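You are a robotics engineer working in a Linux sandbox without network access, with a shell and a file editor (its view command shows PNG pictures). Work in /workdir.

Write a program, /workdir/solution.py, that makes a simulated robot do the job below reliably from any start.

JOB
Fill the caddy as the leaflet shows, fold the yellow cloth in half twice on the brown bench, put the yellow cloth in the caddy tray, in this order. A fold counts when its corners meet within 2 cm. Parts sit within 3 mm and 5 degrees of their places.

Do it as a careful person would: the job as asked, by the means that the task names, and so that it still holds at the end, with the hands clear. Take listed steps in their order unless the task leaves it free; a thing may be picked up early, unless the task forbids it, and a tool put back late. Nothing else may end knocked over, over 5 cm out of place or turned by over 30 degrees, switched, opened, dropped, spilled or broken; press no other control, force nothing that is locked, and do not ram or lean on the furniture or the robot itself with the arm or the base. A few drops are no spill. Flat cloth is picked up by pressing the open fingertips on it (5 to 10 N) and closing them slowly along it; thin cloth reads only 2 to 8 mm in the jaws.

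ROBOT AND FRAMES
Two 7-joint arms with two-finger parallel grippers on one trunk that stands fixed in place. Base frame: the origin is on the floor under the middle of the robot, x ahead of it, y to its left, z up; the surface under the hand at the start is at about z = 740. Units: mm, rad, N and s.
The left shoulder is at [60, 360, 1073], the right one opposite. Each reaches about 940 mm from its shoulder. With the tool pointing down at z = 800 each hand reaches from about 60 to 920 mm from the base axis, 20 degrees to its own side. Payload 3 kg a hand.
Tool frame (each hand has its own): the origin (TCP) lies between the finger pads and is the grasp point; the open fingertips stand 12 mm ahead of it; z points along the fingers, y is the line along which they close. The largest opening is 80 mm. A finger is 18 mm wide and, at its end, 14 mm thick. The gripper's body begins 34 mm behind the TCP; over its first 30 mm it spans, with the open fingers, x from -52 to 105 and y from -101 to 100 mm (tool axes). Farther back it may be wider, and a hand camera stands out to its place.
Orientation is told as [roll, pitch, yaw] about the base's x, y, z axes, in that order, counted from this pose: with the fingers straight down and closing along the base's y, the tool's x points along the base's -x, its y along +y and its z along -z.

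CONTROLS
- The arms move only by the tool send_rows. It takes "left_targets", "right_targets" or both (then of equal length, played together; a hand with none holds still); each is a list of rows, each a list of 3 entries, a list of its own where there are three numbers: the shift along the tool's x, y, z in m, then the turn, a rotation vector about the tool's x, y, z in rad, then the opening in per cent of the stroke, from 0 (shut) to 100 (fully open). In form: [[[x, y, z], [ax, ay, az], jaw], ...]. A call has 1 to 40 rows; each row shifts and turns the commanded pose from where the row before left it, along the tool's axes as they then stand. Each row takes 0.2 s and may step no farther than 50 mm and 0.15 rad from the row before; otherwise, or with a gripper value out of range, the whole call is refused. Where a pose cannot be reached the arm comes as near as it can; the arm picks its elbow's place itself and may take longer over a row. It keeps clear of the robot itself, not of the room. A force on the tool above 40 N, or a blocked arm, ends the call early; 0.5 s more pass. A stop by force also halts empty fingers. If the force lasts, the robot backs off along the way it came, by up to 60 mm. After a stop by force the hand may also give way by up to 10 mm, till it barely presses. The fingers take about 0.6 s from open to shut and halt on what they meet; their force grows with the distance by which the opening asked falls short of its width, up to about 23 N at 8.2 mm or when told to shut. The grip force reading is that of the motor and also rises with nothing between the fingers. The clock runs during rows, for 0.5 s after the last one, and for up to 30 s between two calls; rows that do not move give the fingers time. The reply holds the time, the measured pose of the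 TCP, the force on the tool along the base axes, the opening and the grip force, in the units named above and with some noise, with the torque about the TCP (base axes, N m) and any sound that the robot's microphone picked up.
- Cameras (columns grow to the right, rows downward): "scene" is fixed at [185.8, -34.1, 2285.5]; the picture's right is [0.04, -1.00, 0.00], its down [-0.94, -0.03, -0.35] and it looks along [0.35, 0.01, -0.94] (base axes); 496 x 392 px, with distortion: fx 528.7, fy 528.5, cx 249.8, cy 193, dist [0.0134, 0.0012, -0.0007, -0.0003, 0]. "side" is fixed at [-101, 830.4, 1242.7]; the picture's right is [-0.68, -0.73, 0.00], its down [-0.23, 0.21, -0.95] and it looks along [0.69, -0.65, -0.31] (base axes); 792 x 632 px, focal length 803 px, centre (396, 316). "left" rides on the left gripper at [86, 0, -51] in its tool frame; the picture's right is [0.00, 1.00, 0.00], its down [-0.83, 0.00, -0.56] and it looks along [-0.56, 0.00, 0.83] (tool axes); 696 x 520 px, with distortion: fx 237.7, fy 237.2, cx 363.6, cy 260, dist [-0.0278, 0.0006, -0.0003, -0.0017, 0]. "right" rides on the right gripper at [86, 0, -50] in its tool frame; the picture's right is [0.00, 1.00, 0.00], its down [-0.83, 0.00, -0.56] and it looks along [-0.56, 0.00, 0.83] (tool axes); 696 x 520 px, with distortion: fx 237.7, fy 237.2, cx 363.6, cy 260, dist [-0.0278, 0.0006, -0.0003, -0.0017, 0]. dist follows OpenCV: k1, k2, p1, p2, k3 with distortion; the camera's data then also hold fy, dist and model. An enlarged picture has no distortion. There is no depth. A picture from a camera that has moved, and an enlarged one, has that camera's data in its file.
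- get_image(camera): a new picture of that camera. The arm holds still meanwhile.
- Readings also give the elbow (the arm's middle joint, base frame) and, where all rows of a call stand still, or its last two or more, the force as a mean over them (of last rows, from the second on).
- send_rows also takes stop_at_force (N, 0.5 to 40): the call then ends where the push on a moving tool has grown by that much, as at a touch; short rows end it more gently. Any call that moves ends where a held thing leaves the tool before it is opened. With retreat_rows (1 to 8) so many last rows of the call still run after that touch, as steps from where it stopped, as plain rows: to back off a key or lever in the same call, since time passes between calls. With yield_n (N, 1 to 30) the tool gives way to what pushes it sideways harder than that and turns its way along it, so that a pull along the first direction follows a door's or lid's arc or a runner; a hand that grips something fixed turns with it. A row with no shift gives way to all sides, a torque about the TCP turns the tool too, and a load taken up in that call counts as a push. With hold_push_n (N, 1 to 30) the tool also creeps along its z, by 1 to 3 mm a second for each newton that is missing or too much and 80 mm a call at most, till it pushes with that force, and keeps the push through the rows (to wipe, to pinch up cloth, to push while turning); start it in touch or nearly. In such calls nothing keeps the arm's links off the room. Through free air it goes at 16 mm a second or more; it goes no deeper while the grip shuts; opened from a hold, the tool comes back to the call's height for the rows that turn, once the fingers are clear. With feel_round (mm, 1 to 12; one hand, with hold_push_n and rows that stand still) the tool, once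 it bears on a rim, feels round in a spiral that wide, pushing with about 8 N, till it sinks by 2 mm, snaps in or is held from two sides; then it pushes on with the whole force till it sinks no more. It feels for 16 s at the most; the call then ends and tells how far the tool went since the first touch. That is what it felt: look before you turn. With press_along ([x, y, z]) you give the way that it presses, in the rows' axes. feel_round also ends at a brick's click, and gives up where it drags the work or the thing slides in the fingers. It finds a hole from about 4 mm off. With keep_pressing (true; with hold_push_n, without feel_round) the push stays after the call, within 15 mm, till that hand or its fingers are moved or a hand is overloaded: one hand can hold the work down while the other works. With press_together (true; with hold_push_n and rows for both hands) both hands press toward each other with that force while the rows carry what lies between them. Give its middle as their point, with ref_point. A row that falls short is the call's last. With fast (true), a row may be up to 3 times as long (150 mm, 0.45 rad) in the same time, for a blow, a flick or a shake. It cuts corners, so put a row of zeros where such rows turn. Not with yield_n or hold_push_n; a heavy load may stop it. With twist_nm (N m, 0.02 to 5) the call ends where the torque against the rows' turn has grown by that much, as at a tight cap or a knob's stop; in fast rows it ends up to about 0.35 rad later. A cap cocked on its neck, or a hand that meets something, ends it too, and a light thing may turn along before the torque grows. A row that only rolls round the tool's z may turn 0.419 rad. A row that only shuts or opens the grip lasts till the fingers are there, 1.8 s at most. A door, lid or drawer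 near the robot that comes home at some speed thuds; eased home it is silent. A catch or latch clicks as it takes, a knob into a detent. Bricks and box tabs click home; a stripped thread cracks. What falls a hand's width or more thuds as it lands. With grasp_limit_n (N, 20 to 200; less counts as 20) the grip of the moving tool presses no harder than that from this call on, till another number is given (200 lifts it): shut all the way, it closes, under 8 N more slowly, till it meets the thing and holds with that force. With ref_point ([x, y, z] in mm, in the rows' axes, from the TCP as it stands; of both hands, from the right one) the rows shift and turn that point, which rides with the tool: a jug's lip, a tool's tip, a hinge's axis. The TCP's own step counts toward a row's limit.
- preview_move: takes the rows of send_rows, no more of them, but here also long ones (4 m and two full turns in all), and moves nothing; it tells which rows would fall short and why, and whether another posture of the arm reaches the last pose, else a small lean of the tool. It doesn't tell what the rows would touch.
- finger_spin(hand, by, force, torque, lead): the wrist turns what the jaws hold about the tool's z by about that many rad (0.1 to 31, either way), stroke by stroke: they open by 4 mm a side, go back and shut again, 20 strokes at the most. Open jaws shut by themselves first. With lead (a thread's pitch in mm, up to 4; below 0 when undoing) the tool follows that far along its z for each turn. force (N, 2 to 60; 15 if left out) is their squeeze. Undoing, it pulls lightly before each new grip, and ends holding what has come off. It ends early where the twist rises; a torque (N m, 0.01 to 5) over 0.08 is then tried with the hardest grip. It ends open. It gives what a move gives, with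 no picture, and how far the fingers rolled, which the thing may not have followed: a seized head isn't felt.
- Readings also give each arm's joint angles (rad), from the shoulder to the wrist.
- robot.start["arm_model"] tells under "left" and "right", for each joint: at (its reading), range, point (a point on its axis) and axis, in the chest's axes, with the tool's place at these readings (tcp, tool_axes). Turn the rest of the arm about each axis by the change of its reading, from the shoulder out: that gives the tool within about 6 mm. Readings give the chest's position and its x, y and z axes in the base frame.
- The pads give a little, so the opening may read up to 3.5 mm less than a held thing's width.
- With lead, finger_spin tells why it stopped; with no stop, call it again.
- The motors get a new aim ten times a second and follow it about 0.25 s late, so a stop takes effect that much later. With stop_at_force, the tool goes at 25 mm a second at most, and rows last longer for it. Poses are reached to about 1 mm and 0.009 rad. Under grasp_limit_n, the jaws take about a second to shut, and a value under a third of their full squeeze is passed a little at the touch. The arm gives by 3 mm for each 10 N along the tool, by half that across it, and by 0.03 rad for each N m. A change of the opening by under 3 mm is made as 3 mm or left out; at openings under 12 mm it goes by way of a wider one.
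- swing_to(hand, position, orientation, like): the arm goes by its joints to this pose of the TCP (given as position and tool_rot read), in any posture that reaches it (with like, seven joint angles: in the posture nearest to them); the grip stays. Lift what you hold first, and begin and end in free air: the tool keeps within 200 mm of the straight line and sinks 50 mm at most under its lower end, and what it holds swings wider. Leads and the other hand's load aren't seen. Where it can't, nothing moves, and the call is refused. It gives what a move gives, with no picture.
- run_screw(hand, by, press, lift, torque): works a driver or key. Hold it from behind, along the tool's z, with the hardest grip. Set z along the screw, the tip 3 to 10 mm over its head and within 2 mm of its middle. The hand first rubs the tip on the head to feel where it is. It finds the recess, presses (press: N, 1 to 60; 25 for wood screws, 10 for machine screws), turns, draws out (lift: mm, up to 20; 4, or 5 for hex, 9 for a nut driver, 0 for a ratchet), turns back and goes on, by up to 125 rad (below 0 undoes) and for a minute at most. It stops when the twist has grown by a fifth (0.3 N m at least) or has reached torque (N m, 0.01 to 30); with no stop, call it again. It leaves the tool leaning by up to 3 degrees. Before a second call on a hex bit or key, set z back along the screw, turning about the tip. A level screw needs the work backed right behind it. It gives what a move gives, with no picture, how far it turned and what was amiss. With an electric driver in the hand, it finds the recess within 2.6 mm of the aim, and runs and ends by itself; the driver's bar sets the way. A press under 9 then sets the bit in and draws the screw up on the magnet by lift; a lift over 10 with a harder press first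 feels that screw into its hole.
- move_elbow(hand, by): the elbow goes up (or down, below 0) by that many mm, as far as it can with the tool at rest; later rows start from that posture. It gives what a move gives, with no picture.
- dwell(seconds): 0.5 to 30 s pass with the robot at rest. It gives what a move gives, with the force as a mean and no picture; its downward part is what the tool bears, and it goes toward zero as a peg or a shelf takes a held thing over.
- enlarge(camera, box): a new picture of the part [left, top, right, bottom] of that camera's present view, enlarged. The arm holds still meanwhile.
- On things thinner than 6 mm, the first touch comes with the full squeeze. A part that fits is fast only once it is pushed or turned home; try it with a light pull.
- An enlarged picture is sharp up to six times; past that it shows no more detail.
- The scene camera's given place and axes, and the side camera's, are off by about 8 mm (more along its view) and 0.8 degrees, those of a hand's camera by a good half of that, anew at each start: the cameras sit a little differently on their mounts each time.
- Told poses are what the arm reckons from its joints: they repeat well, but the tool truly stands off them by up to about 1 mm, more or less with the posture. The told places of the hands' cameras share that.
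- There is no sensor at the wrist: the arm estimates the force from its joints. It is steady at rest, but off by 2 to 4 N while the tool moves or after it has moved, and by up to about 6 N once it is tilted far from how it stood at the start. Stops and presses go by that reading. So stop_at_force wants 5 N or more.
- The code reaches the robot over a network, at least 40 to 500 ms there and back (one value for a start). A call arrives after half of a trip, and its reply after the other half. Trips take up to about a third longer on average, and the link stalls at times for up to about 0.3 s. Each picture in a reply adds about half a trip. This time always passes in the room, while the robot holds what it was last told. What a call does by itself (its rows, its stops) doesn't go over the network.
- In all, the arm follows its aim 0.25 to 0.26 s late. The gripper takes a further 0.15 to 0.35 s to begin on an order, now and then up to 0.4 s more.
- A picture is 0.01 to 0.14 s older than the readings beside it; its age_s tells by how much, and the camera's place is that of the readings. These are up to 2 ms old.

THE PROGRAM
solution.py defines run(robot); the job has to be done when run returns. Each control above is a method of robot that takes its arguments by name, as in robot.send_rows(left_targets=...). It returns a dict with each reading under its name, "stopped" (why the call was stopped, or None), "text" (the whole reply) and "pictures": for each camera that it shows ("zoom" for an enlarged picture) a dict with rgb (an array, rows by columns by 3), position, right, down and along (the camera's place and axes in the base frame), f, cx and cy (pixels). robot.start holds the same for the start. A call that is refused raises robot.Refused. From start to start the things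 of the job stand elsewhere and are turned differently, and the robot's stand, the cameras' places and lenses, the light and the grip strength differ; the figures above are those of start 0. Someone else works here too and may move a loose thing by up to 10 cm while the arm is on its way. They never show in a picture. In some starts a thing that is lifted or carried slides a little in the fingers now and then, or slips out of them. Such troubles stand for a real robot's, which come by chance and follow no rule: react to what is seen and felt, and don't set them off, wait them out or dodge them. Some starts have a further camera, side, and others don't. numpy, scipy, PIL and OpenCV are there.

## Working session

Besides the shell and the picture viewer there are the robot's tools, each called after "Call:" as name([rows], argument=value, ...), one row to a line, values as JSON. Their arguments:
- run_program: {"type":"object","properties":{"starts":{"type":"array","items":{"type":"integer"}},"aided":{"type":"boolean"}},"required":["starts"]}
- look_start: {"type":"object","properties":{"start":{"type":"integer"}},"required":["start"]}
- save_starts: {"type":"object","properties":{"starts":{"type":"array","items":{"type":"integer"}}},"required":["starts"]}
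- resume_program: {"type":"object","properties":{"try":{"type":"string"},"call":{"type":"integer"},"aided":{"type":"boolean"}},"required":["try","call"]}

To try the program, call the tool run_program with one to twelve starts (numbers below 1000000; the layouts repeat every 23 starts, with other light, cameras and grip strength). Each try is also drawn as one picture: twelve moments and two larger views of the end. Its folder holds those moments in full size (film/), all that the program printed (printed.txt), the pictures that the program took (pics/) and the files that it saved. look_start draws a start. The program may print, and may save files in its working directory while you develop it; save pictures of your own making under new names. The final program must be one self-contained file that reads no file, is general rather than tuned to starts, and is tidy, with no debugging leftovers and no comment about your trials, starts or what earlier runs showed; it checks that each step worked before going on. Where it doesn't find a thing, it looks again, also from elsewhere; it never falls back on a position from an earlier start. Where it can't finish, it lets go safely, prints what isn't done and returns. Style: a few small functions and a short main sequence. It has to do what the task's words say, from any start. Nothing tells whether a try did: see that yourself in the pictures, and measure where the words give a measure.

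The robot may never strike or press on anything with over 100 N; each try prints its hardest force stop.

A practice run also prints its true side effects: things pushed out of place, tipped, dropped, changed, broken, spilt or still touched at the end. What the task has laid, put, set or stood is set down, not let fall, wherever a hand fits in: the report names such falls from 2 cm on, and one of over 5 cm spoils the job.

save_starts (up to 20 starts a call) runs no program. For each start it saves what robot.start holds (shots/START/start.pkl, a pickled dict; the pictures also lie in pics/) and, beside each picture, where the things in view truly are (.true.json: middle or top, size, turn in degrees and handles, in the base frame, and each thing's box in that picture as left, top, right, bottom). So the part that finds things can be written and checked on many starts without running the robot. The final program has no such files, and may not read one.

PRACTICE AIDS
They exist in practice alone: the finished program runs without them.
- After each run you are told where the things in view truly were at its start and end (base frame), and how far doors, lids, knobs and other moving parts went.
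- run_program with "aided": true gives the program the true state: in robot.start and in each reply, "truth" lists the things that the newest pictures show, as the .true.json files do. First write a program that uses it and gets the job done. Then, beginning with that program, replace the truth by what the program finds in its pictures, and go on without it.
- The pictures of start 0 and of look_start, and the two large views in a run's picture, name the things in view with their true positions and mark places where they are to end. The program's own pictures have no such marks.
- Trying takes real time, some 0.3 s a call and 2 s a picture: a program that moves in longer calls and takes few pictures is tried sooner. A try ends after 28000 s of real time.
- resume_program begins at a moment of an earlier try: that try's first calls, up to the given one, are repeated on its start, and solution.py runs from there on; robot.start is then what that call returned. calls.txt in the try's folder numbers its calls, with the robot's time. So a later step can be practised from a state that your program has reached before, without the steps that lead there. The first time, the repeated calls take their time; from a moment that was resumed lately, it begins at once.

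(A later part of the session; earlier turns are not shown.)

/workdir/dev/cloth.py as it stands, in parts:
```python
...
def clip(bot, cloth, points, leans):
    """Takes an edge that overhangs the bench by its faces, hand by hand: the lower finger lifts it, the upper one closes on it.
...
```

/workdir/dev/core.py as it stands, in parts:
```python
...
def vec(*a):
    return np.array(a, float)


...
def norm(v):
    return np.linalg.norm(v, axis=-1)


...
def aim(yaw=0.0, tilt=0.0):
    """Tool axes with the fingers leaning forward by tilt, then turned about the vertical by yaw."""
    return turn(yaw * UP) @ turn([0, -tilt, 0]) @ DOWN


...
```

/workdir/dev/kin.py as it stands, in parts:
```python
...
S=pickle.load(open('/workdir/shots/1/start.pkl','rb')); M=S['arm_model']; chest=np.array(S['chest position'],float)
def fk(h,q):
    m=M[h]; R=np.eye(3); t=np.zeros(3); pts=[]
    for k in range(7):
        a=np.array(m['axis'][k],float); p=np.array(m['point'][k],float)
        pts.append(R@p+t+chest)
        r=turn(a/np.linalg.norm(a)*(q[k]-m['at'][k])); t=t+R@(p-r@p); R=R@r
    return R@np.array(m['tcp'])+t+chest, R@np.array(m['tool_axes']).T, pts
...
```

View /workdir/dev/m.png

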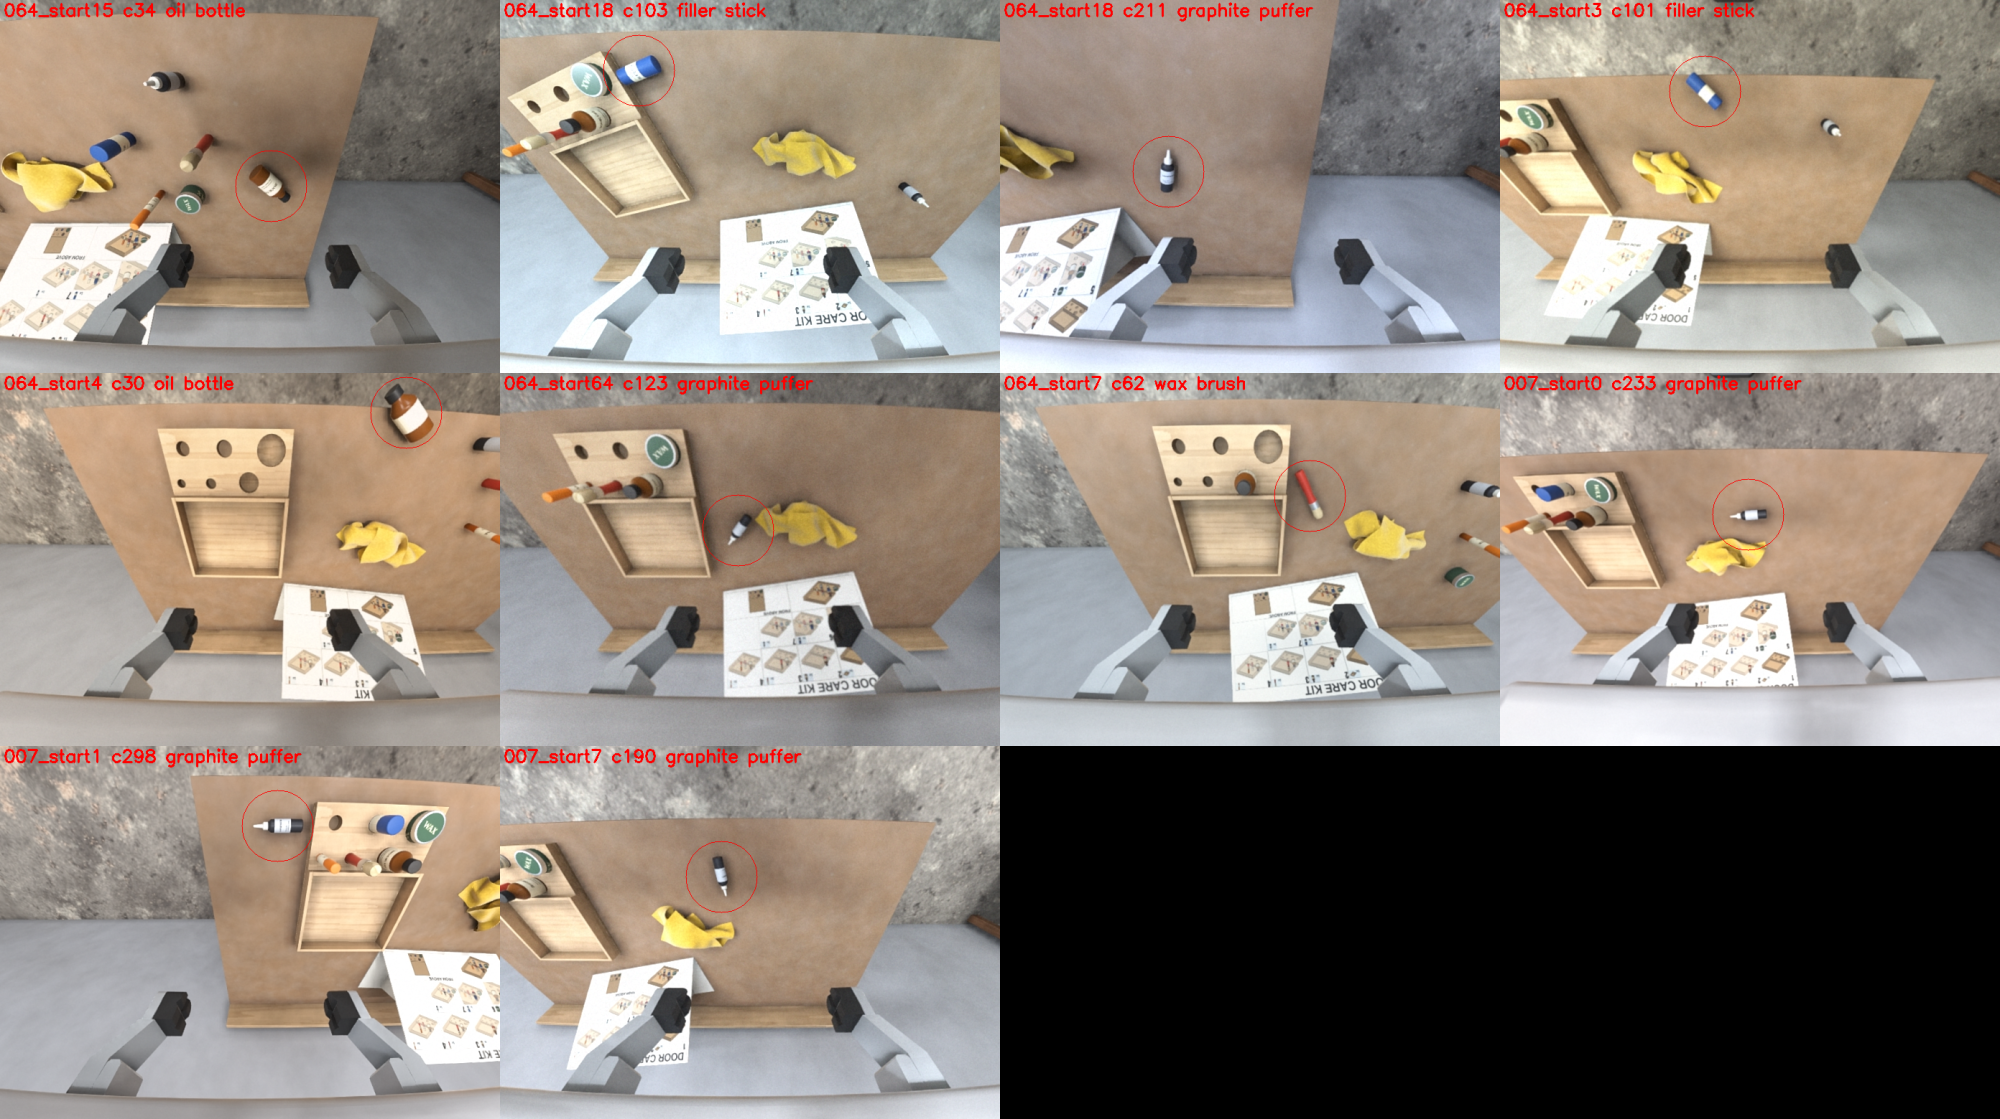

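```bash
cd /workdir/dev; cat > k5.py <<'E'
from kin import *
np.set_printoptions(precision=2,suppress=True,linewidth=200)
print(np.array(M['left']['range']).tolist())
lo,hi=np.array(M['left']['range']).T
def track(h,poses,q):
    worst=9
    for pos,axes in poses:
        q0=q.copy()
        def f(q):
            p,R,_=fk(h,q); return np.r_[(p-pos)/100,Rotation.from_matrix(axes.T@R).as_rotvec()*3,0.01*(q-q0),0.3*np.maximum(0,0.15-np.minimum(q-lo,hi-q))]
        r=least_squares(f,np.clip(q,lo+1e-3,hi-1e-3),bounds=(lo,hi),max_nfev=25); q=r.x
        if norm(r.fun[:6])>0.05: return None,np.minimum(q-lo,hi-q).argmin()+1
    return q,np.minimum(q-lo,hi-q).min()
q0=np.array(S['left_joint angles'])
for P in ((640,360),(640,100),(640,-50),(800,360)):
    s=''
    for yaw in np.radians(np.arange(-210,121,30)):
        poses=[(vec(470,540,1060)*(1-t)+t*vec(*P,900),aim(t*yaw,-0.73*t)) for t in np.linspace(0,1,7)]+[(vec(*P,757),aim(yaw,-0.73))]
        q,m=track('left',poses,q0)
        s+=f" {np.degrees(yaw):.0f}:"+(f"J{m}" if q is None else f"ok({q[4]:.1f},{q[5]:.1f},{q[6]:.1f})")
    print(P,s)
for P in ((640,360),(640,100),(575,0)):
    s=''
    for yaw in np.radians(np.arange(-120,61,30)):
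        poses=[(vec(470,540,1060)*(1-t)+t*vec(*P,900),aim(t*yaw,0.84*t)) for t in np.linspace(0,1,7)]+[(vec(*P,800),aim(yaw,0.84))]
        q,m=track('left',poses,q0)
        s+=f" {np.degrees(yaw):.0f}:"+(f"J{m}" if q is None else f"ok({q[4]:.1f},{q[5]:.1f},{q[6]:.1f})")
    print('stand',P,s)
E
time python k5.py
```

```text
[[-2.86234, 2.86234], [-1.72788, 1.72788], [-2.86234, 2.86234], [0.10472, 3.03687], [-2.86234, 2.86234], [-0.57596, 3.12414], [-3.64774, 2.07694]]
(640, 360)  -210:ok(-2.4,0.1,-2.0) -180:ok(-2.7,0.4,-0.9) -150:ok(-2.2,0.5,-0.7) -120:ok(-1.4,0.6,-0.7) -90:ok(-0.9,0.9,-0.7) -60:ok(-0.6,1.2,-0.5) -30:ok(-0.3,1.5,-0.3) 0:ok(0.0,1.6,-0.0) 30:ok(0.3,1.5,0.3) 60:ok(0.6,1.2,0.5) 90:ok(0.9,0.9,0.7) 120:ok(1.5,0.6,0.7)
(640, 100)  -210:ok(-2.6,0.3,-1.2) -180:ok(-2.2,0.4,-0.7) -150:ok(-1.5,0.6,-0.8) -120:ok(-1.0,0.9,-0.8) -90:ok(-0.7,1.3,-0.6) -60:ok(-0.4,1.6,-0.4) -30:ok(-0.1,1.8,-0.1) 0:ok(0.1,1.7,0.3) 30:ok(0.4,1.4,0.6) 60:ok(0.7,1.0,0.8) 90:ok(1.1,0.6,0.9) 120:ok(1.8,0.3,0.7)
(640, -50)  -210:ok(-2.2,0.2,-1.2) -180:ok(-1.7,0.4,-1.0) -150:ok(-1.2,0.8,-1.0) -120:ok(-0.9,1.2,-0.9) -90:J2 -60:J4 -30:J4 0:J4 30:ok(0.4,1.5,0.9) 60:ok(0.7,1.0,1.0) 90:ok(1.0,0.5,1.1) 120:ok(1.7,0.1,0.9)
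(800, 360)  -210:ok(-0.9,-0.0,-3.3) -180:ok(-0.7,-0.4,-2.2) -150:ok(-1.5,0.2,-1.1) -120:ok(-1.1,0.7,-1.1) -90:ok(-0.7,1.1,-1.0) -60:J4 -30:J4 0:J4 30:J4 60:J4 90:ok(0.8,1.2,1.0) 120:ok(1.1,0.7,1.1)
stand (640, 360)  -120:ok(0.7,1.4,-2.6) -90:ok(1.0,1.1,-2.5) -60:ok(1.4,0.6,-2.5) -30:ok(2.2,0.5,-2.6) 0:ok(2.7,0.5,-2.1) 30:ok(-2.5,1.3,1.9) 60:ok(-0.4,0.2,1.9)
stand (640, 100)  -120:ok(0.8,1.2,-2.4) -90:ok(1.3,0.8,-2.4) -60:ok(1.9,0.5,-2.5) -30:J6 0:ok(-2.4,1.0,1.9) 30:ok(-0.6,0.2,1.9) 60:ok(-0.2,0.7,1.9)
stand (575, 0)  -120:ok(1.0,1.0,-2.4) -90:ok(1.5,0.7,-2.4) -60:ok(2.2,0.4,-2.6) -30:J6 0:ok(-2.4,1.3,1.9) 30:ok(-0.4,0.4,1.9) 60:ok(0.0,0.9,1.9)
real	0m10.242s
user	0m10.343s
sys	0m0.042s
```

```bash
cd /workdir; ls; wc -l dev/core.py dev/items.py dev/fill.py dev/cloth.py
```

```text
dev
pics
runs
shots
solution.py
start0
  319 dev/core.py
  268 dev/items.py
  400 dev/fill.py
  626 dev/cloth.py
 1613 total
```

```bash
cd /workdir; cat dev/core.py
```

```text
from functools import cached_property
from itertools import islice, permutations, product

import cv2
import numpy as np
from scipy.ndimage import gaussian_filter1d, maximum_filter1d, minimum_filter1d
from scipy.optimize import least_squares
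from scipy.spatial.transform import Rotation

HANDS = ("left", "right")
SIDE = {"left": 1, "right": -1}
DOWN = np.diag([-1.0, 1.0, -1.0])
UP = np.array([0.0, 0.0, 1.0])
LEVEL = np.eye(3)
BENCH = 740.0


class Trouble(Exception):
    """A step could not be completed."""


# ---------------------------------------------------------------- geometry

def vec(*a):
    return np.array(a, float)


def at(xy, z):
    return vec(xy[0], xy[1], z)


def norm(v):
    return np.linalg.norm(v, axis=-1)


def unit(v):
    return v / (norm(v)[..., None] + 1e-12)


def turn(rotvec):
    return Rotation.from_rotvec(rotvec).as_matrix()


def circle(n):
    a = np.arange(n) * 2 * np.pi / n
    return np.column_stack([np.cos(a), np.sin(a), 0 * a])


def grid(xs, ys):
    return np.stack(np.meshgrid(xs, ys, [0.0], indexing="ij"), -1).reshape(-1, 3)


def square(span, step):
    return grid(*[np.arange(-span, span + step / 2, step)] * 2)


def aim(yaw=0.0, tilt=0.0):
    """Tool axes with the fingers leaning forward by tilt, then turned about the vertical by yaw."""
    return turn(yaw * UP) @ turn([0, -tilt, 0]) @ DOWN


def yaw_of(hand, axes):
    """The tool's yaw, counted on the side to which this wrist can turn."""
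    middle = -0.9 * SIDE[hand]
    return (np.arctan2(-axes[0, 1], axes[1, 1]) - middle + np.pi) % (2 * np.pi) - np.pi + middle


def shoulder(hand):
    return vec(60, 360 * SIDE[hand], 1073)


def bearing(hand, point):
    d = point[:2] - shoulder(hand)[:2]
    return np.arctan2(d[1], d[0])


def spare_reach(hand, point, axes):
    """How many mm the arm could still stretch at this pose."""
    d = point - 207 * axes[:, 2] - shoulder(hand)
    along = d @ axes[:, 2]
    return 715 - np.hypot(along, np.sqrt(d @ d - along ** 2) - 88)


def within_reach(hand, position, axes):
    """The pose, drawn toward the shoulder as far as the arm needs."""
    while spare_reach(hand, position, axes) < 25:
        position = position + 10 * unit(shoulder(hand) - position + [0, 0, -200]) * [1, 1, 0.1]
    return position, axes


# Balls (x, y, z, radius) that fill a hand and its wrist, in tool axes.
HAND_BALLS = vec((0, 0, -8, 22), *[(0, y, -66, 42) for y in (-66, -33, 0, 33, 66)], (60, 0, -75, 35), (100, 0, -75, 38),
                 *[(0, 0, z, 58) for z in (-130, -180, -230)])


def room_between(one, another):
    """The distance between two hands, each given as (position, axes)."""
    a, b = (position + HAND_BALLS[:, :3] @ axes.T for position, axes in (one, another))
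    return (norm(a[:, None] - b) - HAND_BALLS[:, 3] - HAND_BALLS[:, 3:]).min()


# ---------------------------------------------------------------- cameras

def sample(image, pixels):
    """Interpolated values of an image at pixels of any shape; zero outside it."""
    flat = pixels.reshape(-1, 2)
    padded = np.zeros((len(flat) // 1000 * 1000 + 1000, 2), np.float32)
    padded[:len(flat)] = flat
    out = cv2.remap(image, padded.reshape(-1, 1000, 2), None, cv2.INTER_LINEAR)
    return out.reshape((-1,) + image.shape[2:])[:len(flat)].reshape(pixels.shape[:-1] + image.shape[2:])


class View:
    """A picture with its camera model; mount is the correction of the camera's told place."""

    def __init__(self, picture, mount=np.zeros(6), hand=None, tool=None):
        self.picture, self.hand, self.tool = picture, hand, tool
        self.rgb = picture["rgb"]
        self.focal = vec(picture["f"], picture.get("fy", picture["f"]))
        self.centre = vec(picture["cx"], picture["cy"])
        self.dist = np.asarray(picture.get("dist", np.zeros(5)), float)
        self.maps = {}
        self.remount(mount)

    def remount(self, mount):
        told = np.column_stack([self.picture[k] for k in ("right", "down", "along")])
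        self.axes = told @ turn(mount[3:])
        self.eye = self.picture["position"] + told @ mount[:3]

    def pixels(self, points):
        c = (np.asarray(points, float) - self.eye) @ self.axes
        x, y = (np.clip(c[..., k] / np.maximum(c[..., 2], 1e-3), -2.2, 2.2) for k in (0, 1))
        k1, k2, p1, p2, k3 = self.dist
        s = x * x + y * y
        g = 1 + s * (k1 + s * (k2 + s * k3))
        u = x * g + 2 * p1 * x * y + p2 * (s + 2 * x * x)
        v = y * g + p1 * (s + 2 * y * y) + 2 * p2 * x * y
        return np.stack([u, v], -1) * self.focal + self.centre

    def rays(self, pixels):
        n = (np.asarray(pixels, float).reshape(-1, 1, 2) - self.centre) / self.focal
        n = cv2.undistortPoints(n, LEVEL, self.dist)[:, 0]
        return np.column_stack([n, np.ones(len(n))]) @ self.axes.T

    def on_level(self, pixels, z):
        d = self.rays(pixels)
        return self.eye + d * ((z - self.eye[2]) / d[:, 2])[:, None]

    def shows(self, pixels):
        return sample(self.open, pixels) > 0.99

    @cached_property
    def open(self):
        """One where the view is not blocked by the hand's own fingers and body."""
        mask = np.ones(self.rgb.shape[:2], np.uint8)
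        if self.tool:
            position, axes, gap = self.tool
            finger = [(x, gap / 2 + y, z) for x in (-12, 12) for y, z in ((-2, 15), (17, 15), (-2, -12), (8, -34), (42, -34))]
            body = [(x, y, z) for x, z in ((-40, -32), (22, -32), (22, -60)) for y in (-110, 110)]
            for part in (vec(*finger), vec(*finger) * [1, -1, 1], vec(*body)):
                cv2.fillConvexPoly(mask, cv2.convexHull(self.pixels(position + part @ axes.T).astype(np.int32)), 0)
        return mask.astype(np.float32)

    @cached_property
    def soft(self):
        return cv2.GaussianBlur(self.rgb.astype(np.float32), (0, 0), 0.7)

    @cached_property
    def tint(self):
        """Colours relative to the bench's: log ratios red/green and blue/green, and log brightness."""
        px = self.pixels(grid(np.arange(540, 1000, 8), np.arange(-320, 320, 8) + np.clip(self.eye[1], -200, 200)) + BENCH * UP)
        rgb = sample(self.soft, px[self.shows(px)]) + 1
        warm = (rgb[:, 0] > 1.1 * rgb[:, 2]) & (rgb[:, 0] < 2 * rgb[:, 2])
        bench = np.median(rgb[warm], 0) if warm.sum() > 20 else vec(170, 140, 120)
        f = np.log((self.soft + 12) / (bench + 12))
        return np.stack([f[..., 0] - f[..., 1], f[..., 2] - f[..., 1], f.mean(-1)], -1).astype(np.float32)

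    def edges(self, points, across, reach, brighter=False):
        """Finds the strongest edge within reach (mm) across each point.

        Returns which were found, and for these the normal of the plane through the eye and the edge, in camera axes."""
        pixel = norm(points - self.eye)[:, None] / self.focal[0]
        t = np.linspace(-1, 1, 61) * (reach + 3 * pixel)
        px = self.pixels(points[:, None] + t[..., None] * across[:, None])
        slope = np.gradient(np.sqrt(sample(self.soft, px)), axis=1) / ((t[:, 1:2] - t[:, :1]) / pixel)[..., None]
        strength = np.maximum(slope.sum(2), 0) / 1.7 if brighter else norm(slope)
        best = np.argmax(strength * (np.abs(t) <= reach + pixel), 1)[:, None]
        peak, where = np.take_along_axis(strength, best, 1), np.take_along_axis(t, best, 1)
        weight = np.maximum(strength - 0.6 * peak, 0) * (np.abs(t - where) < 2 * pixel) + 1e-9
        ray = unit(points + across * ((t * weight).sum(1) / weight.sum(1))[:, None] - self.eye)
        found = (peak[:, 0] > 0.2) & self.shows(px[:, 10]) & self.shows(px[:, -11])
        return found, unit(across - ray * (across * ray).sum(1)[:, None])[found] @ self.axes

    def miss(self, points, planes):
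        """How far (mm) the points lie off the planes that edges gave."""
        return (((points - self.eye) @ self.axes) * planes).sum(1)


# ---------------------------------------------------------------- the robot

class Bot:
    """Absolute moves and calibrated views on top of the robot's controls."""

    def __init__(self, robot):
        self.robot = robot
        self.state = dict(robot.start)
        self.jaw = {h: min(80.0, self.gap(h)) for h in HANDS}
        self.mount = {h: np.zeros(6) for h in HANDS}
        self.first = {}
        for h in HANDS:
            picture = self.state["pictures"].get(h) or self.call("get_image", camera=h)["pictures"][h]
            self.first[h] = View(picture), self.pos(h), self.rot(h)

    def call(self, name, **args):
        reply = getattr(self.robot, name)(**args)
        self.state.update(reply)
        return reply

    def pos(self, hand):
        return vec(*self.state[hand + "_position"])

    def rot(self, hand):
        return Rotation.from_euler("xyz", self.state[hand + "_tool_rot"]).as_matrix() @ DOWN

    def gap(self, hand):
        return self.state[hand + "_finger_gap"]

    def force(self, hand):
        return vec(*self.state[hand + "_ft_force"])

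    def look(self, hand, points=None):
        """A picture of the hand's camera: whole, or enlarged to the given points."""
        if points is None:
            picture = self.call("get_image", camera=hand)["pictures"][hand]
        else:
            picture = self.call("enlarge", camera=hand, box=self.box_round(hand, points))["pictures"]["zoom"]
        return View(picture, self.mount[hand], hand, (self.pos(hand), self.rot(hand), self.gap(hand)))

    def box_round(self, hand, points):
        """The part of the hand camera's present view that holds the points, worked out from its first picture."""
        view, position, axes = self.first[hand]
        view.remount(self.mount[hand])
        size = vec(*view.rgb.shape[1::-1])
        px = np.clip(view.pixels(position + (points - self.pos(hand)) @ self.rot(hand) @ axes.T), 0, size)
        half = size / 2 * np.clip((np.ptp(px, axis=0) / size).max() * 1.1, 1 / 5, 0.9)
        middle = np.clip((px.min(0) + px.max(0)) / 2, half, size - half)
        return [int(round(v)) for v in np.r_[middle - half, middle + half]]

    def rows(self, paths, step, spin):
        """Rows for {hand: [(position, axes, opening in mm), ...]}; None keeps a value."""
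        now = {h: (self.pos(h), self.rot(h), self.jaw[h]) for h in paths}
        rows = {h: [] for h in paths}
        for k in range(max(map(len, paths.values()))):
            legs, n = {}, 1
            for h, path in paths.items():
                goal = path[min(k, len(path) - 1)]
                (p0, r0, _), now[h] = now[h], tuple(a if b is None else b for a, b in zip(now[h], goal))
                p, r, _ = now[h]
                yaw = yaw_of(h, r) - yaw_of(h, r0)
                lean = Rotation.from_matrix(r0.T @ turn(-yaw * UP) @ r).as_rotvec()
                legs[h] = p - p0, r0, yaw, lean
                n = max(n, int(np.ceil(max(norm(p - p0) / step, (abs(yaw) + norm(lean)) / spin))))
            for h, (shift, r0, yaw, lean) in legs.items():
                axes = [turn(yaw * t * UP) @ r0 @ turn(lean * t) for t in np.arange(n + 1) / n]
                rows[h] += [[(a.T @ shift / n / 1000).tolist(), Rotation.from_matrix(a.T @ b).as_rotvec().tolist(),
                             float(now[h][2]) / 0.8] for a, b in zip(axes, axes[1:])]
        return rows

    def keeps_apart(self, rows):
        """Whether the rows leave room between the hands."""
        poses = {h: (self.pos(h), self.rot(h)) for h in HANDS}
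        least = min(room_between(*poses.values()) - 2, 10)
        for step in zip(*rows.values()):
            for h, (shift, spin, _) in zip(rows, step):
                poses[h] = poses[h][0] + poses[h][1] @ shift * 1000, poses[h][1] @ turn(spin)
            if room_between(*poses.values()) < least:
                return False
        return True

    def reaches(self, paths):
        """Whether the hands could follow these paths."""
        rows = self.rows(paths, 120, 0.4)
        return self.keeps_apart(rows) and "every row is in reach" in self.robot.preview_move(
            **{h + "_targets": r[:40] for h, r in rows.items()})["text"]

    def play(self, rows, **options):
        if not self.keeps_apart(rows):
            raise Trouble("the hands would meet")
        for i in range(0, max(map(len, rows.values())), 40):
            part = {h: r[i:i + 40] for h, r in rows.items()}
            reply = self.call("send_rows", **{h + "_targets": r for h, r in part.items()}, **options)
            self.jaw.update({h: r[-1][2] * 0.8 for h, r in part.items()})
            if reply["stopped"]:
                return reply["stopped"]

    def both(self, paths, step=45.0, spin=0.145, **options):
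        """Moves the hands together; returns why the move was stopped, if it was."""
        return self.play(self.rows(paths, step, spin), **options)

    def move(self, hand, *path, **options):
        return self.both({hand: path}, **options)

    def grip(self, hand, opening, **options):
        return self.play({hand: [[[0, 0, 0], [0, 0, 0], opening / 0.8]]}, **options)

    def swing(self, hand, position, axes, like):
        """Goes to a pose in the arm's posture nearest to the given joint angles."""
        angles = Rotation.from_matrix(axes @ DOWN).as_euler("xyz")
        try:
            self.call("swing_to", hand=hand, position=position.tolist(), orientation=angles.tolist(), like=like)
        except self.robot.Refused as refusal:
            log("REFUSED", refusal)
            self.move(hand, (position, axes, None))

    def settle(self, hand, position, axes, within=0.4):
        """Corrects the remaining error of a pose."""
        for _ in range(3):
            if norm(self.pos(hand) - position) > within or norm((self.rot(hand) - axes).ravel()) > 0.012:
                self.move(hand, (position, axes, None), step=20)
```

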